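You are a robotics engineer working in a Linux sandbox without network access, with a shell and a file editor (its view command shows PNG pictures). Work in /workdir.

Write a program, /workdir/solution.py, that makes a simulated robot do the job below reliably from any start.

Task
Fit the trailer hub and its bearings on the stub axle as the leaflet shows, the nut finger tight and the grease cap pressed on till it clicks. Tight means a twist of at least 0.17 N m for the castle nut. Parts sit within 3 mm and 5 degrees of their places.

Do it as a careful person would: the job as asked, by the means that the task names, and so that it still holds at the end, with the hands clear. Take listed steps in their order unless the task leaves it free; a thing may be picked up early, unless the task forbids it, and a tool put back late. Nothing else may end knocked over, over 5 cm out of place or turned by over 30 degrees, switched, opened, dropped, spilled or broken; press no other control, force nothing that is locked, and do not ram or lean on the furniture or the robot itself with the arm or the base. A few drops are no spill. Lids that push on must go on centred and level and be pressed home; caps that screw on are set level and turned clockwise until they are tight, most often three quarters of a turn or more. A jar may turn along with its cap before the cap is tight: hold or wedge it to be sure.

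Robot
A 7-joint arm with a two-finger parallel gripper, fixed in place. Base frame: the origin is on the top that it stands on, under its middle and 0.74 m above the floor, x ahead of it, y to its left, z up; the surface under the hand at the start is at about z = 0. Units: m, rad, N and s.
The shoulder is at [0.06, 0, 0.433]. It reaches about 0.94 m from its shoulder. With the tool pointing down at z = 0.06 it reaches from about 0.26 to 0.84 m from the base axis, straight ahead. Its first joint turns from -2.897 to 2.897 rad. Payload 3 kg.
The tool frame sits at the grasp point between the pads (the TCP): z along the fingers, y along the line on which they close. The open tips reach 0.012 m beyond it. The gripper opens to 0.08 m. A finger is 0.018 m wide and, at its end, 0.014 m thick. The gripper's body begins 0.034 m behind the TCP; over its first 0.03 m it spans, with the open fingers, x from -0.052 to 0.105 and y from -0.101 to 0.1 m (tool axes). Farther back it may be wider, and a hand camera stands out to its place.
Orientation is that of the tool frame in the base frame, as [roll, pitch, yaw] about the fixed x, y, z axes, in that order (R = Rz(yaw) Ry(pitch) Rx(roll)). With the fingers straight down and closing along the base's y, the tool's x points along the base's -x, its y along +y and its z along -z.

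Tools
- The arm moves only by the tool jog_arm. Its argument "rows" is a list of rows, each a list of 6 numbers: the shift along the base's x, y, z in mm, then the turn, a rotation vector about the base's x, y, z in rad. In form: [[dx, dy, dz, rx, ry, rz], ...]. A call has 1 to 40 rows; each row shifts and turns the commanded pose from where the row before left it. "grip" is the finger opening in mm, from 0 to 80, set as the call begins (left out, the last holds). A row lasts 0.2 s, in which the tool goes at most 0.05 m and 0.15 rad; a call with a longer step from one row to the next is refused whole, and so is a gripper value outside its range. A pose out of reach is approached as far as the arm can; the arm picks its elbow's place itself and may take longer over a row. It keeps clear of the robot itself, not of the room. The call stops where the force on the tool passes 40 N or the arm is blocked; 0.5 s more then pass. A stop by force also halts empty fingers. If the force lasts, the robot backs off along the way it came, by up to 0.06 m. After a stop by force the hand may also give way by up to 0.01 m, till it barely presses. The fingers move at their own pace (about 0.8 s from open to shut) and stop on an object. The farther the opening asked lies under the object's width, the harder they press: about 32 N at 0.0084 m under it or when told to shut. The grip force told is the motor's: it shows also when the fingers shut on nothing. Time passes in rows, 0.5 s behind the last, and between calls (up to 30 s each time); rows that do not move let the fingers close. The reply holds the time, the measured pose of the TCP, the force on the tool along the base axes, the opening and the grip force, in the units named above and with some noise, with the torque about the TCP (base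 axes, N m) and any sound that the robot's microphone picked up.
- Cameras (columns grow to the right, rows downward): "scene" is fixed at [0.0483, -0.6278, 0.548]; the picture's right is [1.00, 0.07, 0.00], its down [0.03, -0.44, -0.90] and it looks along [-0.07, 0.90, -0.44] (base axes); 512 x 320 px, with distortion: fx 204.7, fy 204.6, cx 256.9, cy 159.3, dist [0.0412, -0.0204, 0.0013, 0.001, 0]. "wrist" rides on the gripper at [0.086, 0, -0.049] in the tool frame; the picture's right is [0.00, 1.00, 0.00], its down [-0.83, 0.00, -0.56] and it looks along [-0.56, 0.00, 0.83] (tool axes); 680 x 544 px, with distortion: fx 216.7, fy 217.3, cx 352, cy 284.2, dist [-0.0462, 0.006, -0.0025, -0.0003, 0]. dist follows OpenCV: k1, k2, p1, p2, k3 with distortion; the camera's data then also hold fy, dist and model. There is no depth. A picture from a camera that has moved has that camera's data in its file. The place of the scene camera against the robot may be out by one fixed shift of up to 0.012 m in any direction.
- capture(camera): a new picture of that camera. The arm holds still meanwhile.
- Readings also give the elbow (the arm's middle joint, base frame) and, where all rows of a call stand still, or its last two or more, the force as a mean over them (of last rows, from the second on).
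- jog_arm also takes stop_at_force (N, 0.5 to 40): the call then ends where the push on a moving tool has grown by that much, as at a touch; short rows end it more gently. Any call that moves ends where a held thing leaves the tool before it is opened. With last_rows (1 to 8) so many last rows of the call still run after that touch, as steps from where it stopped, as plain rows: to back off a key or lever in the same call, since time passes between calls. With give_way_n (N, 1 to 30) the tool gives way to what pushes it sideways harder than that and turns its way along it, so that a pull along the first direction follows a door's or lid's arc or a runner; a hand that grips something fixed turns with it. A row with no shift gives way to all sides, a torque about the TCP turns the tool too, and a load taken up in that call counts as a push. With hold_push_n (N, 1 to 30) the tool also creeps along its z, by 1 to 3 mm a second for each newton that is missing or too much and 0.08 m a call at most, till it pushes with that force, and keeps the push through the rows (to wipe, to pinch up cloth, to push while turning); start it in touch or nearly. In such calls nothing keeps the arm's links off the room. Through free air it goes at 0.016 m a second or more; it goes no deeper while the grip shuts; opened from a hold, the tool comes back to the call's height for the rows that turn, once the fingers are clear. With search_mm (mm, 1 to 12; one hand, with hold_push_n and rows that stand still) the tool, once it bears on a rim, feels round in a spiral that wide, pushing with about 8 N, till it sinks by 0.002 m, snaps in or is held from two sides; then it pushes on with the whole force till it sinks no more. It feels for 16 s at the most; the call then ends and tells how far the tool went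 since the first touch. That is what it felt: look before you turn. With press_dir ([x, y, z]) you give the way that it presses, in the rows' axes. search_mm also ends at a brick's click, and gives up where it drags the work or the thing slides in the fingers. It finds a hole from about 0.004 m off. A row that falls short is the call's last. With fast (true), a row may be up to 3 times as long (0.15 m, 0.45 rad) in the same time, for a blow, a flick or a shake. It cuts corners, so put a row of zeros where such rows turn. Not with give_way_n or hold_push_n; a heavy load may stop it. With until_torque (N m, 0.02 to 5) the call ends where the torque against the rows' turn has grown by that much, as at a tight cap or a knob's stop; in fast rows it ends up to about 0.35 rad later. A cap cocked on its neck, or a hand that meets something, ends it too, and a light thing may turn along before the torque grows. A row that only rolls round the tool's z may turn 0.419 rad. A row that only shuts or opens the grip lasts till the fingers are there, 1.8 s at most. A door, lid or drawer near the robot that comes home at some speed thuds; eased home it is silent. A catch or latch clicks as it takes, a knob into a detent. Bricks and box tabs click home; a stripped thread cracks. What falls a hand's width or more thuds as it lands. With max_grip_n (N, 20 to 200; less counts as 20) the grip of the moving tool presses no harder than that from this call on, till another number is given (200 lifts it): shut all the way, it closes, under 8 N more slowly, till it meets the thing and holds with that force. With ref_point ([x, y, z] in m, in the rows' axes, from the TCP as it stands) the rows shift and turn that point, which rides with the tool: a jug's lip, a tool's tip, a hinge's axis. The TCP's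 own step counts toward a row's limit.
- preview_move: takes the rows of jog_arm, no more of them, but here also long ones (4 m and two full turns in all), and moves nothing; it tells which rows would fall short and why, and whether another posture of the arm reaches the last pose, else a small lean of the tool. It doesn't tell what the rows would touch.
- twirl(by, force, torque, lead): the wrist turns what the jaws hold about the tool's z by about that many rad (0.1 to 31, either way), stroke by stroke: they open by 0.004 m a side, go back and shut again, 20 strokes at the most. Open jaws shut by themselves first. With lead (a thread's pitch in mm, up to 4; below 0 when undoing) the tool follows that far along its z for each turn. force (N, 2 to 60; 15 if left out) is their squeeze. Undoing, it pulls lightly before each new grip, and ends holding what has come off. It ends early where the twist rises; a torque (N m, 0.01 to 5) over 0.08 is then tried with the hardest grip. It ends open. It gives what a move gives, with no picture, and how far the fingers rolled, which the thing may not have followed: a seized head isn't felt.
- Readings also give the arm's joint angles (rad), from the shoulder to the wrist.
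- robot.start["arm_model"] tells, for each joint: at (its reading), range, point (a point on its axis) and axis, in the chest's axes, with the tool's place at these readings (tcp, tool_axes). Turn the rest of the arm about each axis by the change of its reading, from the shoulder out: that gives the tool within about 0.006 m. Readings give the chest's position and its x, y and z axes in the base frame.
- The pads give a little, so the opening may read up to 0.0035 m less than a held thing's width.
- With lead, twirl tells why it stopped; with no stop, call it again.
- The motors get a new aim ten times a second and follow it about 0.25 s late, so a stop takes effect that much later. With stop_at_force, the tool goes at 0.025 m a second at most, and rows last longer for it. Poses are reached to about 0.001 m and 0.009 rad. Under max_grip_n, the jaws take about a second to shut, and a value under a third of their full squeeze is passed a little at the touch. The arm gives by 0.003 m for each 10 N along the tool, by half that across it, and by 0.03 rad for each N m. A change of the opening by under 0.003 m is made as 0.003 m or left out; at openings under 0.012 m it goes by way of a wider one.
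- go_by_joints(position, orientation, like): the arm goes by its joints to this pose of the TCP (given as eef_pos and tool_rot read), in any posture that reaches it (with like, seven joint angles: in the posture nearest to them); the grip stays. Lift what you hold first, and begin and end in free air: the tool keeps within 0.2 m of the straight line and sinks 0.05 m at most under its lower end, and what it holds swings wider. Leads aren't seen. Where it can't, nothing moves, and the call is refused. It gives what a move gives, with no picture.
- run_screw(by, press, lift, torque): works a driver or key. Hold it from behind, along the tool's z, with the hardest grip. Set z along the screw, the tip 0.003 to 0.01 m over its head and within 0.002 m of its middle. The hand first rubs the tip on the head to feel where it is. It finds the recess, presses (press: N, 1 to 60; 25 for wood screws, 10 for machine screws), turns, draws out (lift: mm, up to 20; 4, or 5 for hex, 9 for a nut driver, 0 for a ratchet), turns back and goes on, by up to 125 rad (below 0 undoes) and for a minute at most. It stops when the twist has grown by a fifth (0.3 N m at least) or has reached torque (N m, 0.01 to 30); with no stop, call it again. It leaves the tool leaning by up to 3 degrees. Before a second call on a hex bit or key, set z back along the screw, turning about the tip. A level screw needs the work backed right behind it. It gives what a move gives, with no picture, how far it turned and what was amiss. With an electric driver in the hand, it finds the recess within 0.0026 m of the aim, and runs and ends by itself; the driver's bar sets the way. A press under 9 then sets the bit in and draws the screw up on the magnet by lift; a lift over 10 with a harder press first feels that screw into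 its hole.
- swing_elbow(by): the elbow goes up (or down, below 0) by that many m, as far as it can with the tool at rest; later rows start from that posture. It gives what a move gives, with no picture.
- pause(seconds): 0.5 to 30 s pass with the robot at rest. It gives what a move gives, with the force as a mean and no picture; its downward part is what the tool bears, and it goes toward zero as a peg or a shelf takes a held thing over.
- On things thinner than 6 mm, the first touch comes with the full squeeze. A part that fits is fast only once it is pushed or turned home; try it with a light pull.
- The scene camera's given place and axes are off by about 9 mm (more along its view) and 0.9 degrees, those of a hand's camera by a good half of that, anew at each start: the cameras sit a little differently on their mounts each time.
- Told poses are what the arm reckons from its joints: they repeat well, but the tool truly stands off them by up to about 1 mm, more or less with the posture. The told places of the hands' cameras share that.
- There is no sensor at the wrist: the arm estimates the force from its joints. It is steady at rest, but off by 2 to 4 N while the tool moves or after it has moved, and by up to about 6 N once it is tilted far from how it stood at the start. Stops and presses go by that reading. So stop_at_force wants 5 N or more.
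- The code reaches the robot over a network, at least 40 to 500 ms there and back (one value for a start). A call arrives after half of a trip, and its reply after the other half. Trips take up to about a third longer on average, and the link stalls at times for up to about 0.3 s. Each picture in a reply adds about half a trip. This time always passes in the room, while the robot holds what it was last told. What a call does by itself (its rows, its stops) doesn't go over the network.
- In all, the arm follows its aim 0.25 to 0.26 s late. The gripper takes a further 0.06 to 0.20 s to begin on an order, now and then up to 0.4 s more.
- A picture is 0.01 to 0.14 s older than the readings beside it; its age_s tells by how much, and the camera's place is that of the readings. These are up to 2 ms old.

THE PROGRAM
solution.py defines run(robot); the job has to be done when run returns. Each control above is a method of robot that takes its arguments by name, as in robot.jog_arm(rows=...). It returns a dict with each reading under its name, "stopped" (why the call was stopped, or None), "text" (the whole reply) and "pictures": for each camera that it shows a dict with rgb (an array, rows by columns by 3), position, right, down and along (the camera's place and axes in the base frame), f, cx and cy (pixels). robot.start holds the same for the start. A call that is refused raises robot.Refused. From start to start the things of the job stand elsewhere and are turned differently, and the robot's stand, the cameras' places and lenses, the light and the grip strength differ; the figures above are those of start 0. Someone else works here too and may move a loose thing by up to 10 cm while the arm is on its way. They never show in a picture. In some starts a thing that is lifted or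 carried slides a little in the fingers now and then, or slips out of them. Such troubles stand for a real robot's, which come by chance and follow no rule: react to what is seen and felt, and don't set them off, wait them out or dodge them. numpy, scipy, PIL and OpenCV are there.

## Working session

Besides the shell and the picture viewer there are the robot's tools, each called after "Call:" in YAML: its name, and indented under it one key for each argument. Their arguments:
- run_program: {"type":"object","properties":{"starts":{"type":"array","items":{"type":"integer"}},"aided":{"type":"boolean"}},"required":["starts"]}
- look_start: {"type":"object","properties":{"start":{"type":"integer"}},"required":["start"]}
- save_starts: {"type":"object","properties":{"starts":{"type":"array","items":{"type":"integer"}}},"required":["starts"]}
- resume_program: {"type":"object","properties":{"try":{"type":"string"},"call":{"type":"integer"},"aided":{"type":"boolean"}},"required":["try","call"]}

Start 0 reads:
t: 0.0
eef_pos: [0.4937, -0.1314, 0.3951]
tool_rot: [-3.141, 0.0, -3.142]
wrist_force: [0.0, 0.0, 0.0]
torque: [0.0, 0.0, 0.0]
grip_width: 0.0799
gripper_force: 0.1
joint angles: [0.03, -0.251, -0.314, 2.433, -0.096, 0.951, -0.22]
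elbow: [0.0581, -0.026, 0.7591]
chest position: [0.0002, -0.0001, 0.4332]
chest axes: [[1.0, -0.0002, 0.0], [0.0002, 1.0, 0.0], [0.0, 0.0, 1.0]]
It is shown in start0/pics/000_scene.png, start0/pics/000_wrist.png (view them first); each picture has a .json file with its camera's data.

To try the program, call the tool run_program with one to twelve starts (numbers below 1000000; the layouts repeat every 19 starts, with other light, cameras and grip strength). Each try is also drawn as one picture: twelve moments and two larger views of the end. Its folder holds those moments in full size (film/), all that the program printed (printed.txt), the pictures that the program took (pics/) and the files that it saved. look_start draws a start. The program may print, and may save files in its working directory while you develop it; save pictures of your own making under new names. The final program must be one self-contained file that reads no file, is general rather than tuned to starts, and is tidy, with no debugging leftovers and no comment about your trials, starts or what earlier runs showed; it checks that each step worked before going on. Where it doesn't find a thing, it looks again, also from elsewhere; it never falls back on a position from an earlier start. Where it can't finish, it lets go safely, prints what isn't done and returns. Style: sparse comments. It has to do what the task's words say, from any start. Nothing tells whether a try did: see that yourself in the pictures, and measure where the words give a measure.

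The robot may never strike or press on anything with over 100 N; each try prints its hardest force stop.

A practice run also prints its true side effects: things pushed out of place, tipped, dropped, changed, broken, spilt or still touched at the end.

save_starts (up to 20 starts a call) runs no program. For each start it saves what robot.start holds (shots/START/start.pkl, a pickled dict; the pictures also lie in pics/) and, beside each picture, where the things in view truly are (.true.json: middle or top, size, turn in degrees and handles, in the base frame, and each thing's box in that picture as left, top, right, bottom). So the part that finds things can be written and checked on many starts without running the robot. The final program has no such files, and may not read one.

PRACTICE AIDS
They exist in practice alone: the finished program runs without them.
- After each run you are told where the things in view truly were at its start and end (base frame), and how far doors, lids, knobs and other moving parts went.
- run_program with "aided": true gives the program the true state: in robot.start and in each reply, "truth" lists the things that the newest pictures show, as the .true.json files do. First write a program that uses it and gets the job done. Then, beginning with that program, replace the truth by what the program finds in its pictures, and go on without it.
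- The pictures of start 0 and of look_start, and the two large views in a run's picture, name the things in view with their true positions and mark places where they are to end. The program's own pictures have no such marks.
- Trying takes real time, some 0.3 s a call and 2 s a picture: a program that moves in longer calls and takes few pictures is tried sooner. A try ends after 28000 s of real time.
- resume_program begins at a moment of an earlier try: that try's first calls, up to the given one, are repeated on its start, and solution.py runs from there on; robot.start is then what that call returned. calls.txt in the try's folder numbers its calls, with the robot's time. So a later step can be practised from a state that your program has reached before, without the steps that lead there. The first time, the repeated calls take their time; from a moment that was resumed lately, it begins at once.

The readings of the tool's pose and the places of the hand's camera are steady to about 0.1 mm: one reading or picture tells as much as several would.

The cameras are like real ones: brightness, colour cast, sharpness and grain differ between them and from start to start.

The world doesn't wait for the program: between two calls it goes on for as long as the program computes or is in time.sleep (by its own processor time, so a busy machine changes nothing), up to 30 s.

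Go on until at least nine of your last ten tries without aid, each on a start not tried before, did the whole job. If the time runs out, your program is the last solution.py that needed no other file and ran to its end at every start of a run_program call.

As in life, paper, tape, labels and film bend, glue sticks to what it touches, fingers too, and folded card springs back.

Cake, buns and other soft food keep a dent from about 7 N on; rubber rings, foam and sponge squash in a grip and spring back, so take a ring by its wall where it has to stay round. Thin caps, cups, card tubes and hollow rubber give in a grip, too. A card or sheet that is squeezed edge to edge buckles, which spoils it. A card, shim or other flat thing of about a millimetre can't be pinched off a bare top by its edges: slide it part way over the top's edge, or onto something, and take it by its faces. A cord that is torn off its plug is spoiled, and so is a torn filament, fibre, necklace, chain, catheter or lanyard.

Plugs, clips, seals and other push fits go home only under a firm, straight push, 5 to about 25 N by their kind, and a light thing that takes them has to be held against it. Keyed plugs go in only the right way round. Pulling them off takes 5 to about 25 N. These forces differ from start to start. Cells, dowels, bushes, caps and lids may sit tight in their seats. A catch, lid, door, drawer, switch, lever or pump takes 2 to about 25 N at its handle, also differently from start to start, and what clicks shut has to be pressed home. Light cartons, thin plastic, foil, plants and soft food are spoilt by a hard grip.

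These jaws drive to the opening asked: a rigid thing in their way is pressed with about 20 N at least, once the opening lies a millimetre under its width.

```bash
cd /workdir && ls -laR . | head -50 && cat start0/pics/*.json
```

```text
.:
total 16
drwxr-xr-x  4 agent agent 4096 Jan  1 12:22 .
drwxr-xr-x 22 root  root  4096 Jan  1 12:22 ..
drwxr-xr-x  2 agent agent 4096 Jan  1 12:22 pics
drwxr-xr-x  3 agent agent 4096 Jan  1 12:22 start0

./pics:
total 8
drwxr-xr-x 2 agent agent 4096 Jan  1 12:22 .
drwxr-xr-x 4 agent agent 4096 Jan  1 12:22 ..

./start0:
total 12
drwxr-xr-x 3 agent agent 4096 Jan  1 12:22 .
drwxr-xr-x 4 agent agent 4096 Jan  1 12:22 ..
drwxr-xr-x 2 agent agent 4096 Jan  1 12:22 pics

./start0/pics:
total 792
drwxr-xr-x 2 agent agent   4096 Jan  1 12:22 .
drwxr-xr-x 3 agent agent   4096 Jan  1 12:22 ..
-rw-r--r-- 1 agent agent    273 Jan  1  1970 000_scene.json
-rw-r--r-- 1 agent agent 289407 Jan  1  1970 000_scene.png
-rw-r--r-- 1 agent agent    275 Jan  1  1970 000_wrist.json
-rw-r--r-- 1 agent agent 501216 Jan  1  1970 000_wrist.png
{"position": [0.0483, -0.6278, 0.548], "right": [0.9972, 0.0749, 0.0], "down": [0.0328, -0.4366, -0.899], "along": [-0.0674, 0.8965, -0.4379], "f": 204.7, "cx": 256.9, "cy": 159.3, "fy": 204.6, "dist": [0.0412, -0.0204, 0.0013, 0.001, 0], "model": "radial", "age_s": 0.041}{"position": [0.407, -0.1315, 0.4443], "right": [-0.0007, 1.0, -0.0007], "down": [0.8279, 0.001, 0.5609], "along": [0.5609, -0.0002, -0.8279], "f": 216.7, "cx": 352.0, "cy": 284.2, "fy": 217.3, "dist": [-0.0462, 0.006, -0.0025, -0.0003, 0], "model": "radial", "age_s": 0.024}
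```

View /workdir/start0/pics/000_scene.png

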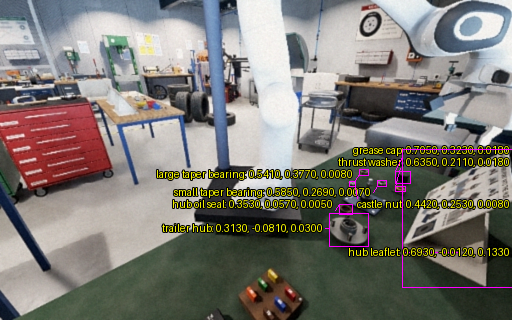

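View /workdir/start0/pics/000_wrist.png

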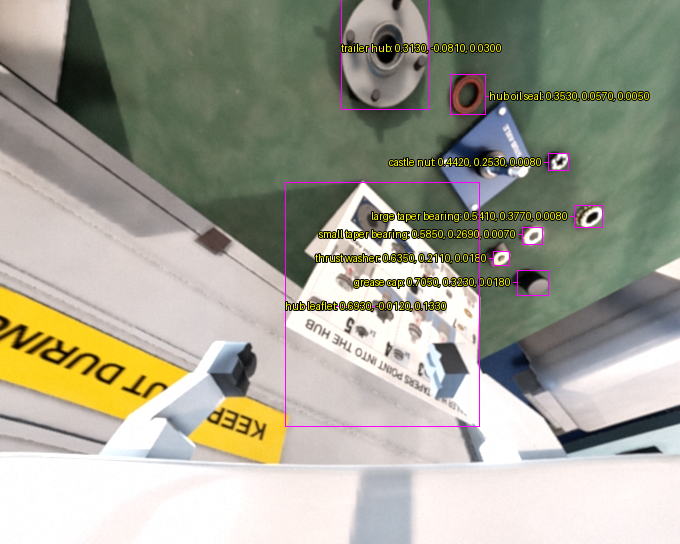

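Call:
save_starts:
  starts: [0,1,2,3,4,5,6,7,8,9,10,11,12,13,14,15,16,17,18]

```text
shots/0: start.pkl, pics/000_scene.true.json, pics/000_wrist.true.json
shots/1: start.pkl, pics/000_scene.true.json, pics/000_wrist.true.json
shots/2: start.pkl, pics/000_scene.true.json, pics/000_wrist.true.json
shots/3: start.pkl, pics/000_scene.true.json, pics/000_wrist.true.json
shots/4: start.pkl, pics/000_scene.true.json, pics/000_wrist.true.json
shots/5: start.pkl, pics/000_scene.true.json, pics/000_wrist.true.json
shots/6: start.pkl, pics/000_scene.true.json, pics/000_wrist.true.json
shots/7: start.pkl, pics/000_scene.true.json, pics/000_wrist.true.json
shots/8: start.pkl, pics/000_scene.true.json, pics/000_wrist.true.json
shots/9: start.pkl, pics/000_scene.true.json, pics/000_wrist.true.json
shots/10: start.pkl, pics/000_scene.true.json, pics/000_wrist.true.json
shots/11: start.pkl, pics/000_scene.true.json, pics/000_wrist.true.json
shots/12: start.pkl, pics/000_scene.true.json, pics/000_wrist.true.json
shots/13: start.pkl, pics/000_scene.true.json, pics/000_wrist.true.json
shots/14: start.pkl, pics/000_scene.true.json, pics/000_wrist.true.json
shots/15: start.pkl, pics/000_scene.true.json, pics/000_wrist.true.json
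shots/16: start.pkl, pics/000_scene.true.json, pics/000_wrist.true.json
shots/17: start.pkl, pics/000_scene.true.json, pics/000_wrist.true.json
shots/18: start.pkl, pics/000_scene.true.json, pics/000_wrist.true.json
```

```bash
cd /workdir && ls -R shots | head -40; nproc; free -g; python3 -c "import cv2, scipy, numpy, sys; print(cv2.__version__, scipy.__version__, numpy.__version__, sys.version)"; pip list 2>/dev/null
```

```text
shots:
0
1
10
11
12
13
14
15
16
17
18
2
3
4
5
6
7
8
9

shots/0:
pics
start.pkl

shots/0/pics:
000_scene.json
000_scene.png
000_scene.true.json
000_wrist.json
000_wrist.png
000_wrist.true.json

shots/1:
pics
start.pkl

shots/1/pics:
000_scene.json
000_scene.png
2
               total        used        free      shared  buff/cache   available
Mem:               3           0           3           0           0           3
Swap:              0           0           0
4.12.0 1.16.1 2.3.5 3.13.15 (main, Aug  5 2026, 12:25:43) [GCC 15.3.0]
```

```bash
cd /workdir && cat shots/0/pics/000_wrist.true.json; echo; cat shots/0/pics/000_scene.true.json; echo; python3 -c "
import pickle
s=pickle.load(open('shots/0/start.pkl','rb'))
for k,v in s.items():
    if k=='pictures':
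        for c,p in v.items(): print(c,{a:(b if a!='rgb' else b.shape) for a,b in p.items()})
    else: print(k,repr(v))
"; python3 -c "
import pkgutil; print([m.name for m in pkgutil.iter_modules() if not m.name.startswith('_')])"; which gcc g++ cc
```

```text
{"time_s": 0.0, "things": [{"name": "hub oil seal", "centre": [0.353, 0.057, 0.005], "size": [0.048, 0.048, 0.009], "yaw": 88.0, "tilt": 0, "foot_top_z": [0.0, 0.009], "box": [450, 74, 485, 114]}, {"name": "large taper bearing", "centre": [0.541, 0.377, 0.008], "size": [0.045, 0.045, 0.016], "yaw": -127.0, "tilt": 0, "foot_top_z": [0.0, 0.016], "box": [574, 205, 602, 227]}, {"name": "trailer hub", "centre": [0.313, -0.081, 0.03], "size": [0.12, 0.12, 0.06], "yaw": 121.0, "tilt": 0, "foot_top_z": [0.0, 0.06], "box": [341, -9, 429, 109]}, {"name": "small taper bearing", "centre": [0.585, 0.269, 0.007], "size": [0.038, 0.038, 0.014], "yaw": -119.0, "tilt": 0, "foot_top_z": [0.0, 0.014], "box": [522, 227, 542, 244]}, {"name": "thrust washer", "centre": [0.635, 0.211, 0.018], "size": [0.034, 0.034, 0.004], "yaw": -135.0, "tilt": 0, "foot_top_z": [0.016, 0.02], "box": [493, 251, 509, 265]}, {"name": "castle nut", "centre": [0.442, 0.253, 0.008], "size": [0.024, 0.028, 0.015], "yaw": 60.0, "tilt": 0, "foot_top_z": [0.0, 0.015], "box": [548, 153, 568, 170]}, {"name": "grease cap", "centre": [0.705, 0.323, 0.018], "size": [0.052, 0.052, 0.036], "yaw": -92.0, "tilt": 0, "foot_top_z": [0.0, 0.036], "box": [517, 270, 548, 295]}, {"name": "hub leaflet", "centre": [0.693, -0.012, 0.133], "size": [0.42, 0.193, 0.265], "yaw": -131.0, "tilt": 0, "foot_top_z": [0.0, 0.265], "box": [285, 182, 479, 426]}]}
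{"time_s": 0.0, "things": [{"name": "hub oil seal", "centre": [0.353, 0.057, 0.005], "size": [0.048, 0.048, 0.009], "yaw": 88.0, "tilt": 0, "foot_top_z": [0.0, 0.009], "box": [339, 204, 352, 214]}, {"name": "large taper bearing", "centre": [0.541, 0.377, 0.008], "size": [0.045, 0.045, 0.016], "yaw": -127.0, "tilt": 0, "foot_top_z": [0.0, 0.016], "box": [359, 169, 368, 175]}, {"name": "trailer hub", "centre": [0.313, -0.081, 0.03], "size": [0.12, 0.12, 0.06], "yaw": 121.0, "tilt": 0, "foot_top_z": [0.0, 0.06], "box": [329, 213, 368, 246]}, {"name": "small taper bearing", "centre": [0.585, 0.269, 0.007], "size": [0.038, 0.038, 0.014], "yaw": -119.0, "tilt": 0, "foot_top_z": [0.0, 0.014], "box": [377, 180, 386, 186]}, {"name": "thrust washer", "centre": [0.635, 0.211, 0.018], "size": [0.034, 0.034, 0.004], "yaw": -135.0, "tilt": 0, "foot_top_z": [0.016, 0.02], "box": [395, 186, 405, 191]}, {"name": "castle nut", "centre": [0.442, 0.253, 0.008], "size": [0.024, 0.028, 0.015], "yaw": 60.0, "tilt": 0, "foot_top_z": [0.0, 0.015], "box": [349, 181, 355, 186]}, {"name": "grease cap", "centre": [0.705, 0.323, 0.018], "size": [0.052, 0.052, 0.036], "yaw": -92.0, "tilt": 0, "foot_top_z": [0.0, 0.036], "box": [395, 171, 410, 183]}, {"name": "hub leaflet", "centre": [0.693, -0.012, 0.133], "size": [0.42, 0.193, 0.265], "yaw": -131.0, "tilt": 0, "foot_top_z": [0.0, 0.265], "box": [402, 149, 515, 287]}]}
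stopped None
text 't: 0.0\neef_pos: [0.4937, -0.1314, 0.3951]\ntool_rot: [-3.141, 0.0, -3.142]\nwrist_force: [0.0, 0.0, 0.0]\ntorque: [0.0, 0.0, 0.0]\ngrip_width: 0.0799\ngripper_force: 0.1\njoint angles: [0.03, -0.251, -0.314, 2.433, -0.096, 0.951, -0.22]\nelbow: [0.0581, -0.026, 0.7591]\nchest position: [0.0002, -0.0001, 0.4332]\nchest axes: [[1.0, -0.0002, 0.0], [0.0002, 1.0, 0.0], [0.0, 0.0, 1.0]]'
t 0.0
eef_pos [0.4937, -0.1314, 0.3951]
tool_rot [-3.141, 0.0, -3.142]
wrist_force [0.0, 0.0, 0.0]
torque [0.0, 0.0, 0.0]
grip_width 0.0799
gripper_force 0.1
joint angles [0.03, -0.251, -0.314, 2.433, -0.096, 0.951, -0.22]
elbow [0.0581, -0.026, 0.7591]
chest position [0.0002, -0.0001, 0.4332]
chest axes [[1.0, -0.0002, 0.0], [0.0002, 1.0, 0.0], [0.0, 0.0, 1.0]]
scene {'position': array([ 0.0483, -0.6278,  0.548 ]), 'right': array([0.9972, 0.0749, 0.    ]), 'down': array([ 0.0328, -0.4366, -0.899 ]), 'along': array([-0.0674,  0.8965, -0.4379]), 'f': 204.7, 'cx': 256.9, 'cy': 159.3, 'fy': 204.6, 'dist': array([ 0.0412, -0.0204,  0.0013,  0.001 ,  0.    ]), 'model': 'radial', 'age_s': 0.041, 'rgb': (320, 512, 3)}
wrist {'position': array([ 0.407 , -0.1315,  0.4443]), 'right': array([-7.e-04,  1.e+00, -7.e-04]), 'down': array([0.8279, 0.001 , 0.5609]), 'along': array([ 5.609e-01, -2.000e-04, -8.279e-01]), 'f': 216.7, 'cx': 352.0, 'cy': 284.2, 'fy': 217.3, 'dist': array([-0.0462,  0.006 , -0.0025, -0.0003,  0.    ]), 'model': 'radial', 'age_s': 0.024, 'rgb': (544, 680, 3)}
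arm_model {'at': [0.03019, -0.25115, -0.31503, 2.43264, -0.09512, 0.95103, -0.22044], 'range': [[-2.86234, 2.86234], [-1.72788, 1.72788], [-2.86234, 2.86234], [0.10472, 3.03687], [-2.86234, 2.86234], [-0.57596, 3.12414], [-3.64774, 2.07694]], 'point': [[0.06, 0.0, 0.0], [0.06, 0.0, 0.0], [-0.0185, -0.0024, 0.3061], [0.0582, -0.0256, 0.3256], [0.408, -0.112, 0.1692], [0.408, -0.112, 0.1692], [0.4938, -0.1312, 0.0621]], 'axis': [[0.0, 0.0, 1.0], [-0.0301, 0.9995, 0.0], [-0.2484, -0.0075, 0.9686], [0.2713, 0.9594, 0.077], [0.7939, -0.1778, -0.5814], [0.2183, 0.9759, -0.0004], [-0.0008, -0.0002, -1.0]], 'slides': [False, False, False, False, False, False, False], 'tcp': [0.4937, -0.1312, -0.0379], 'tool_axes': [[-1.0, -0.0004, 0.0008], [-0.0004, 1.0, -0.0002], [-0.0008, -0.0002, -1.0]]}
['cv2', 'robot_link', 'abc', 'antigravity', 'argparse', 'ast', 'asyncio', 'base64', 'bdb', 'bisect', 'bz2', 'cProfile', 'calendar', 'cmd', 'code', 'codecs', 'codeop', 'collections', 'colorsys', 'compileall', 'concurrent', 'configparser', 'contextlib', 'contextvars', 'copy', 'copyreg', 'csv', 'ctypes', 'curses', 'dataclasses', 'datetime', 'dbm', 'decimal', 'difflib', 'dis', 'doctest', 'email', 'encodings', 'ensurepip', 'enum', 'filecmp', 'fileinput', 'fnmatch', 'fractions', 'ftplib', 'functools', 'genericpath', 'getopt', 'getpass', 'gettext', 'glob', 'graphlib', 'gzip', 'hashlib', 'heapq', 'hmac', 'html', 'http', 'idlelib', 'imaplib', 'importlib', 'inspect', 'io', 'ipaddress', 'json', 'keyword', 'linecache', 'locale', 'logging', 'lzma', 'mailbox', 'mimetypes', 'modulefinder', 'multiprocessing', 'netrc', 'ntpath', 'nturl2path', 'numbers', 'opcode', 'operator', 'optparse', 'os', 'pathlib', 'pdb', 'pickle', 'pickletools', 'pkgutil', 'platform', 'plistlib', 'poplib', 'posixpath', 'pprint', 'profile',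 'pstats', 'pty', 'py_compile', 'pyclbr', 'pydoc', 'pydoc_data', 'queue', 'quopri', 'random', 're', 'reprlib', 'rlcompleter', 'runpy', 'sched', 'secrets', 'selectors', 'shelve', 'shlex', 'shutil', 'signal', 'site', 'smtplib', 'socket', 'socketserver', 'sqlite3', 'sre_compile', 'sre_constants', 'sre_parse', 'ssl', 'stat', 'statistics', 'string', 'stringprep', 'struct', 'subprocess', 'symtable', 'sysconfig', 'tabnanny', 'tarfile', 'tempfile', 'test', 'textwrap', 'this', 'threading', 'timeit', 'tkinter', 'token', 'tokenize', 'tomllib', 'trace', 'traceback', 'tracemalloc', 'tty', 'turtle', 'turtledemo', 'types', 'typing', 'unittest', 'urllib', 'uuid', 'venv', 'warnings', 'wave', 'weakref', 'webbrowser', 'wsgiref', 'xml', 'xmlrpc', 'zipapp', 'zipfile', 'zipimport', 'zoneinfo', 'array', 'binascii', 'cmath', 'fcntl', 'grp', 'math', 'mmap', 'pyexpat', 'readline', 'resource', 'select', 'syslog', 'termios', 'unicodedata', 'xxlimited', 'xxlimited_35', 'xxsubtype', 'zlib', 'OpenGL', 'PIL', 'absl', 'etils', 'fsspec', 'glfw', 'importlib_resources', 'mujoco', 'numpy', 'scipy', 'typing_extensions', 'zipp']which: no gcc in (/usr/local/sbin:/usr/local/bin:/usr/sbin:/usr/bin:/sbin:/bin)
which: no g++ in (/usr/local/sbin:/usr/local/bin:/usr/sbin:/usr/bin:/sbin:/bin)
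which: no cc in (/usr/local/sbin:/usr/local/bin:/usr/sbin:/usr/bin:/sbin:/bin)
```

Call:
look_start:
  start: 1

```text
t: 0.0
eef_pos: [0.3058, 0.292, 0.3342]
tool_rot: [3.142, 0.0, 3.14]
wrist_force: [0.0, 0.0, 0.0]
torque: [0.0, 0.0, 0.0]
grip_width: 0.08
gripper_force: 0.1
joint angles: [0.822, -0.36, 0.052, 2.724, 0.026, 0.777, 0.853]
elbow: [0.034, -0.0219, 0.7582]
chest position: [0.0, 0.0001, 0.433]
chest axes: [[1.0, -0.0002, 0.0], [0.0002, 1.0, 0.0], [0.0, 0.0, 1.0]]
pictures: runs/002_start1/pics/000_scene.png, runs/002_start1/pics/000_wrist.png
```

View /workdir/runs/002_start1/pics/000_wrist.png

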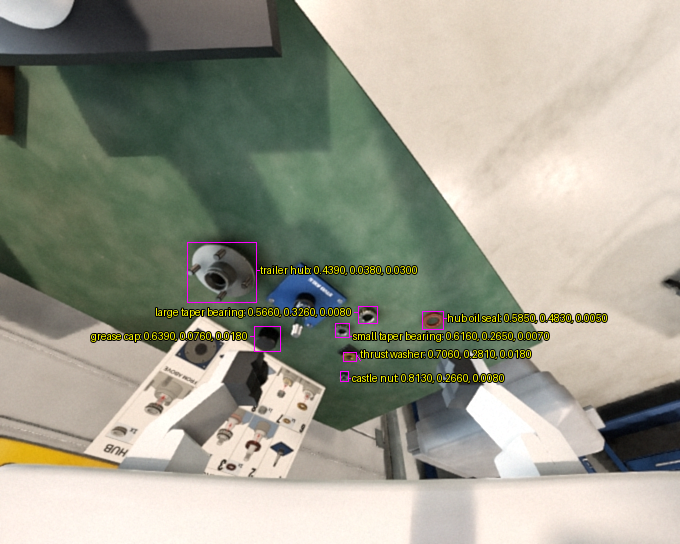

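```bash
cd /workdir && python3 -c "
import pickle,json,numpy as np
for i in range(19):
    s=pickle.load(open(f'shots/{i}/start.pkl','rb'))
    th={}
    for c in ('scene','wrist'):
        for t in json.load(open(f'shots/{i}/pics/000_{c}.true.json'))['things']: th[t['name']]=t
    print(i,s['eef_pos'],s['tool_rot'],'scene',s['scene']['position'] if 'scene' in s else None, 'f',s['wrist']['f'],s['wrist']['rgb'].shape, s['scene']['rgb'].shape)
    for n,t in sorted(th.items()): print('   ',n,t['centre'],t['size'],t['yaw'],t['tilt'],t['foot_top_z'])
"
```

```text
Traceback (most recent call last):
  File "<string>", line 8, in <module>
    print(i,s['eef_pos'],s['tool_rot'],'scene',s['scene']['position'] if 'scene' in s else None, 'f',s['wrist']['f'],s['wrist']['rgb'].shape, s['scene']['rgb'].shape)
                                                                                                     ~^^^^^^^^^
KeyError: 'wrist'
```

```bash
cd /workdir && python3 -c "
import pickle,json,numpy as np
for i in range(19):
    s=pickle.load(open(f'shots/{i}/start.pkl','rb'))
    th={}
    for c in ('scene','wrist'):
        for t in json.load(open(f'shots/{i}/pics/000_{c}.true.json'))['things']: th[t['name']]=t
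    p=s['pictures']
    print(i,s['eef_pos'],s['tool_rot'],'scene',p['scene']['position'], 'f',p['wrist']['f'],p['wrist']['rgb'].shape, p['scene']['rgb'].shape)
    for n,t in sorted(th.items()): print('   ',n[:14],t['centre'],t['size'] if i<3 or 'leaf' in n else '',t['yaw'],t['tilt'] or '',t['foot_top_z'] if i<3 else '')
"
```

```text
0 [0.4937, -0.1314, 0.3951] [-3.141, 0.0, -3.142] scene [ 0.0483 -0.6278  0.548 ] f 216.7 (544, 680, 3) (320, 512, 3)
    castle nut [0.442, 0.253, 0.008] [0.024, 0.028, 0.015] 60.0  [0.0, 0.015]
    grease cap [0.705, 0.323, 0.018] [0.052, 0.052, 0.036] -92.0  [0.0, 0.036]
    hub leaflet [0.693, -0.012, 0.133] [0.42, 0.193, 0.265] -131.0  [0.0, 0.265]
    hub oil seal [0.353, 0.057, 0.005] [0.048, 0.048, 0.009] 88.0  [0.0, 0.009]
    large taper be [0.541, 0.377, 0.008] [0.045, 0.045, 0.016] -127.0  [0.0, 0.016]
    small taper be [0.585, 0.269, 0.007] [0.038, 0.038, 0.014] -119.0  [0.0, 0.014]
    thrust washer [0.635, 0.211, 0.018] [0.034, 0.034, 0.004] -135.0  [0.016, 0.02]
    trailer hub [0.313, -0.081, 0.03] [0.12, 0.12, 0.06] 121.0  [0.0, 0.06]
1 [0.3058, 0.292, 0.3342] [3.142, 0.0, 3.14] scene [0.0639 0.6361 0.5438] f 216.7 (544, 680, 3) (320, 512, 3)
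    castle nut [0.813, 0.266, 0.008] [0.024, 0.028, 0.015] -23.0  [0.0, 0.015]
    grease cap [0.639, 0.076, 0.018] [0.052, 0.052, 0.036] -5.0  [0.0, 0.036]
    hub oil seal [0.585, 0.483, 0.005] [0.048, 0.048, 0.009] -87.0  [0.0, 0.009]
    large taper be [0.566, 0.326, 0.008] [0.045, 0.045, 0.016] 165.0  [0.0, 0.016]
    small taper be [0.616, 0.265, 0.007] [0.038, 0.038, 0.014] -81.0  [0.0, 0.014]
    thrust washer [0.706, 0.281, 0.018] [0.034, 0.034, 0.004] -135.0  [0.016, 0.02]
    trailer hub [0.439, 0.038, 0.03] [0.12, 0.12, 0.06] -153.0  [0.0, 0.06]
2 [0.4149, -0.1439, 0.3869] [3.141, 0.0, 3.14] scene [0.2357 0.4877 0.5442] f 216.7 (544, 680, 3) (320, 512, 3)
    castle nut [0.553, 0.095, 0.008] [0.024, 0.028, 0.015] -63.0  [0.0, 0.015]
    grease cap [0.605, 0.427, 0.018] [0.052, 0.052, 0.036] 80.0  [0.0, 0.036]
    hub leaflet [0.675, -0.015, 0.133] [0.42, 0.193, 0.265] -135.0  [0.0, 0.265]
    hub oil seal [0.773, 0.267, 0.005] [0.048, 0.048, 0.009] -64.0  [0.0, 0.009]
    large taper be [0.464, 0.41, 0.008] [0.045, 0.045, 0.016] -132.0  [0.0, 0.016]
    maxi fuse [0.174, -0.173, 0.025] [0.009, 0.029, 0.034] -135.0  [0.008, 0.042]
    small taper be [0.69, 0.223, 0.007] [0.038, 0.038, 0.014] 137.0  [0.0, 0.014]
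    thrust washer [0.706, 0.352, 0.018] [0.034, 0.034, 0.004] -135.0  [0.016, 0.02]
    trailer hub [0.375, 0.122, 0.03] [0.12, 0.12, 0.06] -67.0  [0.0, 0.06]
3 [0.3825, -0.3354, 0.3551] [-3.142, 0.0, 3.141] scene [ 0.0664 -0.4918  0.5421] f 216.7 (544, 680, 3) (320, 512, 3)
    castle nut [0.454, -0.216, 0.008]  -142.0  
    grease cap [0.469, -0.135, 0.018]  132.0  
    hub leaflet [0.309, -0.478, 0.133] [0.42, 0.193, 0.265] 176.0  
    hub oil seal [0.527, -0.042, 0.005]  29.0  
    large taper be [0.596, -0.175, 0.008]  -54.0  
    small taper be [0.459, -0.324, 0.007]  56.0  
    thrust washer [0.548, -0.25, 0.018]  180.0  
    trailer hub [0.176, -0.186, 0.03]  116.0  
4 [0.5374, 0.1285, 0.3248] [3.141, 0.0, 3.141] scene [ 0.0603 -0.4848  0.7021] f 216.7 (544, 680, 3) (320, 512, 3)
    castle nut [0.508, -0.201, 0.008]  67.0  
    grease cap [0.489, -0.321, 0.018]  0.0  
    hub oil seal [0.386, -0.047, 0.005]  -132.0  
    large taper be [0.546, 0.001, 0.008]  -116.0  
    small taper be [0.381, -0.309, 0.007]  23.0  
    thrust washer [0.548, -0.25, 0.018]  180.0  
    trailer hub [0.231, -0.213, 0.03]  -130.0  
5 [0.497, 0.2576, 0.3018] [3.141, 0.0, 3.14] scene [ 0.2177 -0.4787  0.5464] f 216.7 (544, 680, 3) (320, 512, 3)
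    castle nut [0.443, -0.03, 0.008]  -67.0  
    grease cap [0.52, 0.126, 0.018]  150.0  
    hub oil seal [0.415, 0.355, 0.005]  108.0  
    large taper be [0.634, 0.252, 0.008]  124.0  
    small taper be [0.384, 0.238, 0.007]  -163.0  
    thrust washer [0.6, 0.175, 0.018]  -135.0  
    trailer hub [0.254, -0.073, 0.03]  -108.0  
6 [0.4529, 0.3288, 0.2985] [-3.142, 0.0, -3.14] scene [0.22   0.4913 0.6956] f 216.7 (544, 680, 3) (320, 512, 3)
    castle nut [0.065, 0.397, 0.008]  -76.0  
    grease cap [0.327, 0.315, 0.018]  -110.0  
    hub leaflet [0.572, 0.373, 0.133] [0.42, 0.193, 0.265] -88.0  
    hub oil seal [0.121, 0.547, 0.005]  43.0  
    large taper be [0.392, 0.505, 0.008]  22.0  
    small taper be [0.215, 0.54, 0.007]  -124.0  
    thrust washer [0.3, 0.548, 0.018]  -90.0  
    trailer hub [0.337, 0.185, 0.03]  99.0  
7 [0.1525, 0.3507, 0.3644] [3.142, 0.0, -3.141] scene [0.222  0.6431 0.6951] f 216.7 (544, 680, 3) (320, 512, 3)
    castle nut [0.351, 0.205, 0.008]  58.0  
    grease cap [0.399, 0.32, 0.018]  121.0  
    hub leaflet [-0.004, 0.485, 0.133] [0.42, 0.193, 0.265] 90.0  
    hub oil seal [0.329, 0.14, 0.005]  109.0  
    large taper be [0.305, 0.331, 0.008]  -121.0  
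    small taper be [0.189, 0.299, 0.007]  50.0  
    thrust washer [0.25, 0.252, 0.018]  90.0  
    trailer hub [0.349, 0.68, 0.03]  -98.0  
8 [0.302, 0.3323, 0.3576] [-3.141, 0.0, 3.14] scene [0.0672 0.4973 0.5412] f 216.7 (544, 680, 3) (320, 512, 3)
    castle nut [0.431, 0.055, 0.008]  -34.0  
    grease cap [0.36, 0.237, 0.018]  -171.0  
    hub oil seal [0.685, 0.333, 0.005]  -144.0  
    large taper be [0.461, 0.283, 0.008]  19.0  
    small taper be [0.655, 0.128, 0.007]  73.0  
    thrust washer [0.67, 0.246, 0.018]  -135.0  
    trailer hub [0.311, -0.015, 0.03]  -153.0  
9 [0.4337, 0.2168, 0.3384] [-3.14, 0.0, -3.14] scene [0.0537 0.6335 0.5408] f 216.7 (544, 680, 3) (320, 512, 3)
    castle nut [0.387, 0.566, 0.008]  -126.0  
    grease cap [0.379, 0.299, 0.018]  -163.0  
    hub leaflet [0.539, 0.44, 0.133] [0.42, 0.193, 0.265] -89.0  
    hub oil seal [0.116, 0.497, 0.005]  35.0  
    large taper be [0.185, 0.609, 0.008]  179.0  
    small taper be [0.241, 0.5, 0.007]  103.0  
    thrust washer [0.3, 0.548, 0.018]  -90.0  
    trailer hub [0.261, 0.152, 0.03]  78.0  
10 [0.2098, 0.3598, 0.3766] [3.141, 0.0, -3.141] scene [0.4004 0.6276 0.5402] f 216.7 (544, 680, 3) (320, 512, 3)
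    castle nut [0.411, 0.044, 0.008]  113.0  
    grease cap [0.462, -0.066, 0.018]  -135.0  
    hub oil seal [0.52, 0.326, 0.005]  -131.0  
    large taper be [0.632, 0.36, 0.008]  50.0  
    small taper be [0.349, 0.394, 0.007]  154.0  
    thrust washer [0.635, 0.281, 0.018]  -135.0  
    trailer hub [0.289, 0.239, 0.03]  31.0  
11 [0.0432, 0.4948, 0.3675] [-3.14, 0.0, -3.142] scene [0.3879 0.6439 0.6981] f 216.7 (544, 680, 3) (320, 512, 3)
    castle nut [0.137, 0.637, 0.008]  -158.0  
    grease cap [0.411, 0.401, 0.018]  -101.0  
    hub oil seal [0.211, 0.448, 0.005]  135.0  
    large taper be [0.098, 0.497, 0.008]  -97.0  
    small taper be [0.216, 0.593, 0.007]  96.0  
    thrust washer [0.3, 0.548, 0.018]  -90.0  
    trailer hub [0.329, 0.215, 0.03]  98.0  
12 [0.326, 0.3149, 0.339] [3.141, 0.0, 3.141] scene [0.0677 0.645  0.5422] f 216.7 (544, 680, 3) (320, 512, 3)
    castle nut [0.557, 0.056, 0.008]  -145.0  
    grease cap [0.427, 0.08, 0.018]  109.0  
    hub oil seal [0.689, 0.19, 0.005]  -42.0  
    large taper be [0.615, 0.094, 0.008]  54.0  
    small taper be [0.575, 0.342, 0.007]  -76.0  
    thrust washer [0.706, 0.281, 0.018]  -135.0  
    trailer hub [0.393, 0.308, 0.03]  -51.0  
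13 [-0.0266, 0.4096, 0.3291] [3.141, 0.0, -3.142] scene [0.0569 0.644  0.6958] f 216.7 (544, 680, 3) (320, 512, 3)
    castle nut [0.123, 0.778, 0.008]  164.0  
    grease cap [0.085, 0.557, 0.018]  25.0  
    hub oil seal [0.301, 0.628, 0.005]  -65.0  
    large taper be [0.161, 0.678, 0.008]  170.0  
    small taper be [0.16, 0.601, 0.007]  8.0  
    thrust washer [0.25, 0.698, 0.018]  -90.0  
    trailer hub [0.17, 0.32, 0.03]  148.0  
14 [0.3026, 0.2966, 0.3469] [3.142, 0.0, 3.142] scene [0.0567 0.6355 0.5398] f 216.7 (544, 680, 3) (320, 512, 3)
    castle nut [0.353, 0.601, 0.008]  -168.0  
    grease cap [0.185, 0.612, 0.018]  151.0  
    hub leaflet [0.503, 0.232, 0.133] [0.42, 0.193, 0.265] -83.0  
    hub oil seal [0.102, 0.347, 0.005]  -17.0  
    large taper be [0.419, 0.549, 0.008]  43.0  
    small taper be [0.275, 0.477, 0.007]  30.0  
    thrust washer [0.3, 0.548, 0.018]  -90.0  
    trailer hub [0.23, 0.154, 0.03]  143.0  
15 [0.2967, -0.2748, 0.3623] [3.141, -0.001, 3.141] scene [ 0.2154 -0.633   0.7014] f 216.7 (544, 680, 3) (320, 512, 3)
    castle nut [0.452, -0.339, 0.008]  105.0  
    grease cap [0.36, -0.379, 0.018]  -103.0  
    hub leaflet [0.319, -0.577, 0.133] [0.42, 0.193, 0.265] 179.0  
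    hub oil seal [0.437, -0.207, 0.005]  104.0  
    large taper be [0.524, -0.199, 0.008]  -119.0  
    small taper be [0.617, -0.276, 0.007]  176.0  
    thrust washer [0.498, -0.3, 0.018]  180.0  
    trailer hub [0.058, -0.304, 0.03]  -165.0  
16 [0.4469, -0.1893, 0.3266] [3.141, 0.0, 3.142] scene [0.2383 0.6388 0.7063] f 216.7 (544, 680, 3) (320, 512, 3)
    castle nut [0.559, 0.207, 0.008]  -171.0  
    grease cap [0.488, -0.008, 0.018]  84.0  
    hub leaflet [0.649, -0.144, 0.133] [0.42, 0.193, 0.265] -132.0  
    hub oil seal [0.687, 0.128, 0.005]  117.0  
    large taper be [0.704, 0.33, 0.008]  -176.0  
    small taper be [0.586, 0.285, 0.007]  33.0  
    thrust washer [0.635, 0.211, 0.018]  -135.0  
    trailer hub [0.294, -0.007, 0.03]  -20.0  
17 [0.3458, 0.34, 0.3382] [3.142, 0.0, 3.141] scene [ 0.066  -0.6397  0.7019] f 216.7 (544, 680, 3) (320, 512, 3)
    castle nut [0.442, 0.444, 0.008]  -113.0  
    grease cap [0.638, 0.109, 0.018]  11.0  
    hub oil seal [0.603, 0.345, 0.005]  -141.0  
    large taper be [0.448, 0.336, 0.008]  -10.0  
    small taper be [0.565, 0.037, 0.007]  -72.0  
    thrust washer [0.706, 0.281, 0.018]  -135.0  
    trailer hub [0.335, 0.093, 0.03]  -121.0  
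18 [0.186, -0.3597, 0.3763] [-3.141, 0.0, 3.141] scene [0.2295 0.4784 0.5511] f 216.7 (544, 680, 3) (320, 512, 3)
    castle nut [0.355, -0.116, 0.008]  148.0  
    grease cap [0.241, -0.276, 0.018]  1.0  
    hub leaflet [0.442, -0.549, 0.133] [0.42, 0.193, 0.265] -179.0  
    hub oil seal [0.478, -0.056, 0.005]  128.0  
    large taper be [0.689, -0.376, 0.008]  -50.0  
    small taper be [0.646, -0.174, 0.007]  -128.0  
    thrust washer [0.648, -0.3, 0.018]  180.0  
    trailer hub [0.24, -0.14, 0.03]  93.0  
```

```bash
cd /workdir && mkdir -p dev && cat > dev/sheet.py <<'E'
import sys,cv2,numpy as np
def sheet(files,out,cols=3,scale=1.0,labels=None):
    ims=[cv2.imread(f) if isinstance(f,str) else f for f in files]
    ims=[cv2.resize(i,None,fx=scale,fy=scale,interpolation=cv2.INTER_AREA if scale<1 else cv2.INTER_CUBIC) for i in ims]
    h=max(i.shape[0] for i in ims);w=max(i.shape[1] for i in ims)
    rows=(len(ims)+cols-1)//cols
    S=np.zeros((rows*h,cols*w,3),np.uint8)
    for k,i in enumerate(ims):
        r,c=divmod(k,cols);S[r*h:r*h+i.shape[0],c*w:c*w+i.shape[1]]=i
        if labels: cv2.putText(S,str(labels[k]),(c*w+3,r*h+14),0,0.45,(0,255,255),1)
    cv2.imwrite(out,S)
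if __name__=='__main__':
    sheet(sys.argv[4:],sys.argv[1],int(sys.argv[2]),float(sys.argv[3]),[f.split('/')[-1][:3] for f in sys.argv[4:]])
E
python3 -c "
import sys; sys.path.insert(0,'dev')
from sheet import *
sheet([f'shots/{i}/pics/000_wrist.png' for i in range(2,11)],'dev/a.png',3,0.8,list(range(2,11)))
sheet([f'shots/{i}/pics/000_wrist.png' for i in range(11,19)],'dev/b.png',3,0.8,list(range(11,19)))
sheet([f'shots/{i}/pics/000_scene.png' for i in range(0,19)],'dev/c.png',4,0.85,list(range(0,19)))
"
```

```text
(no output)
```

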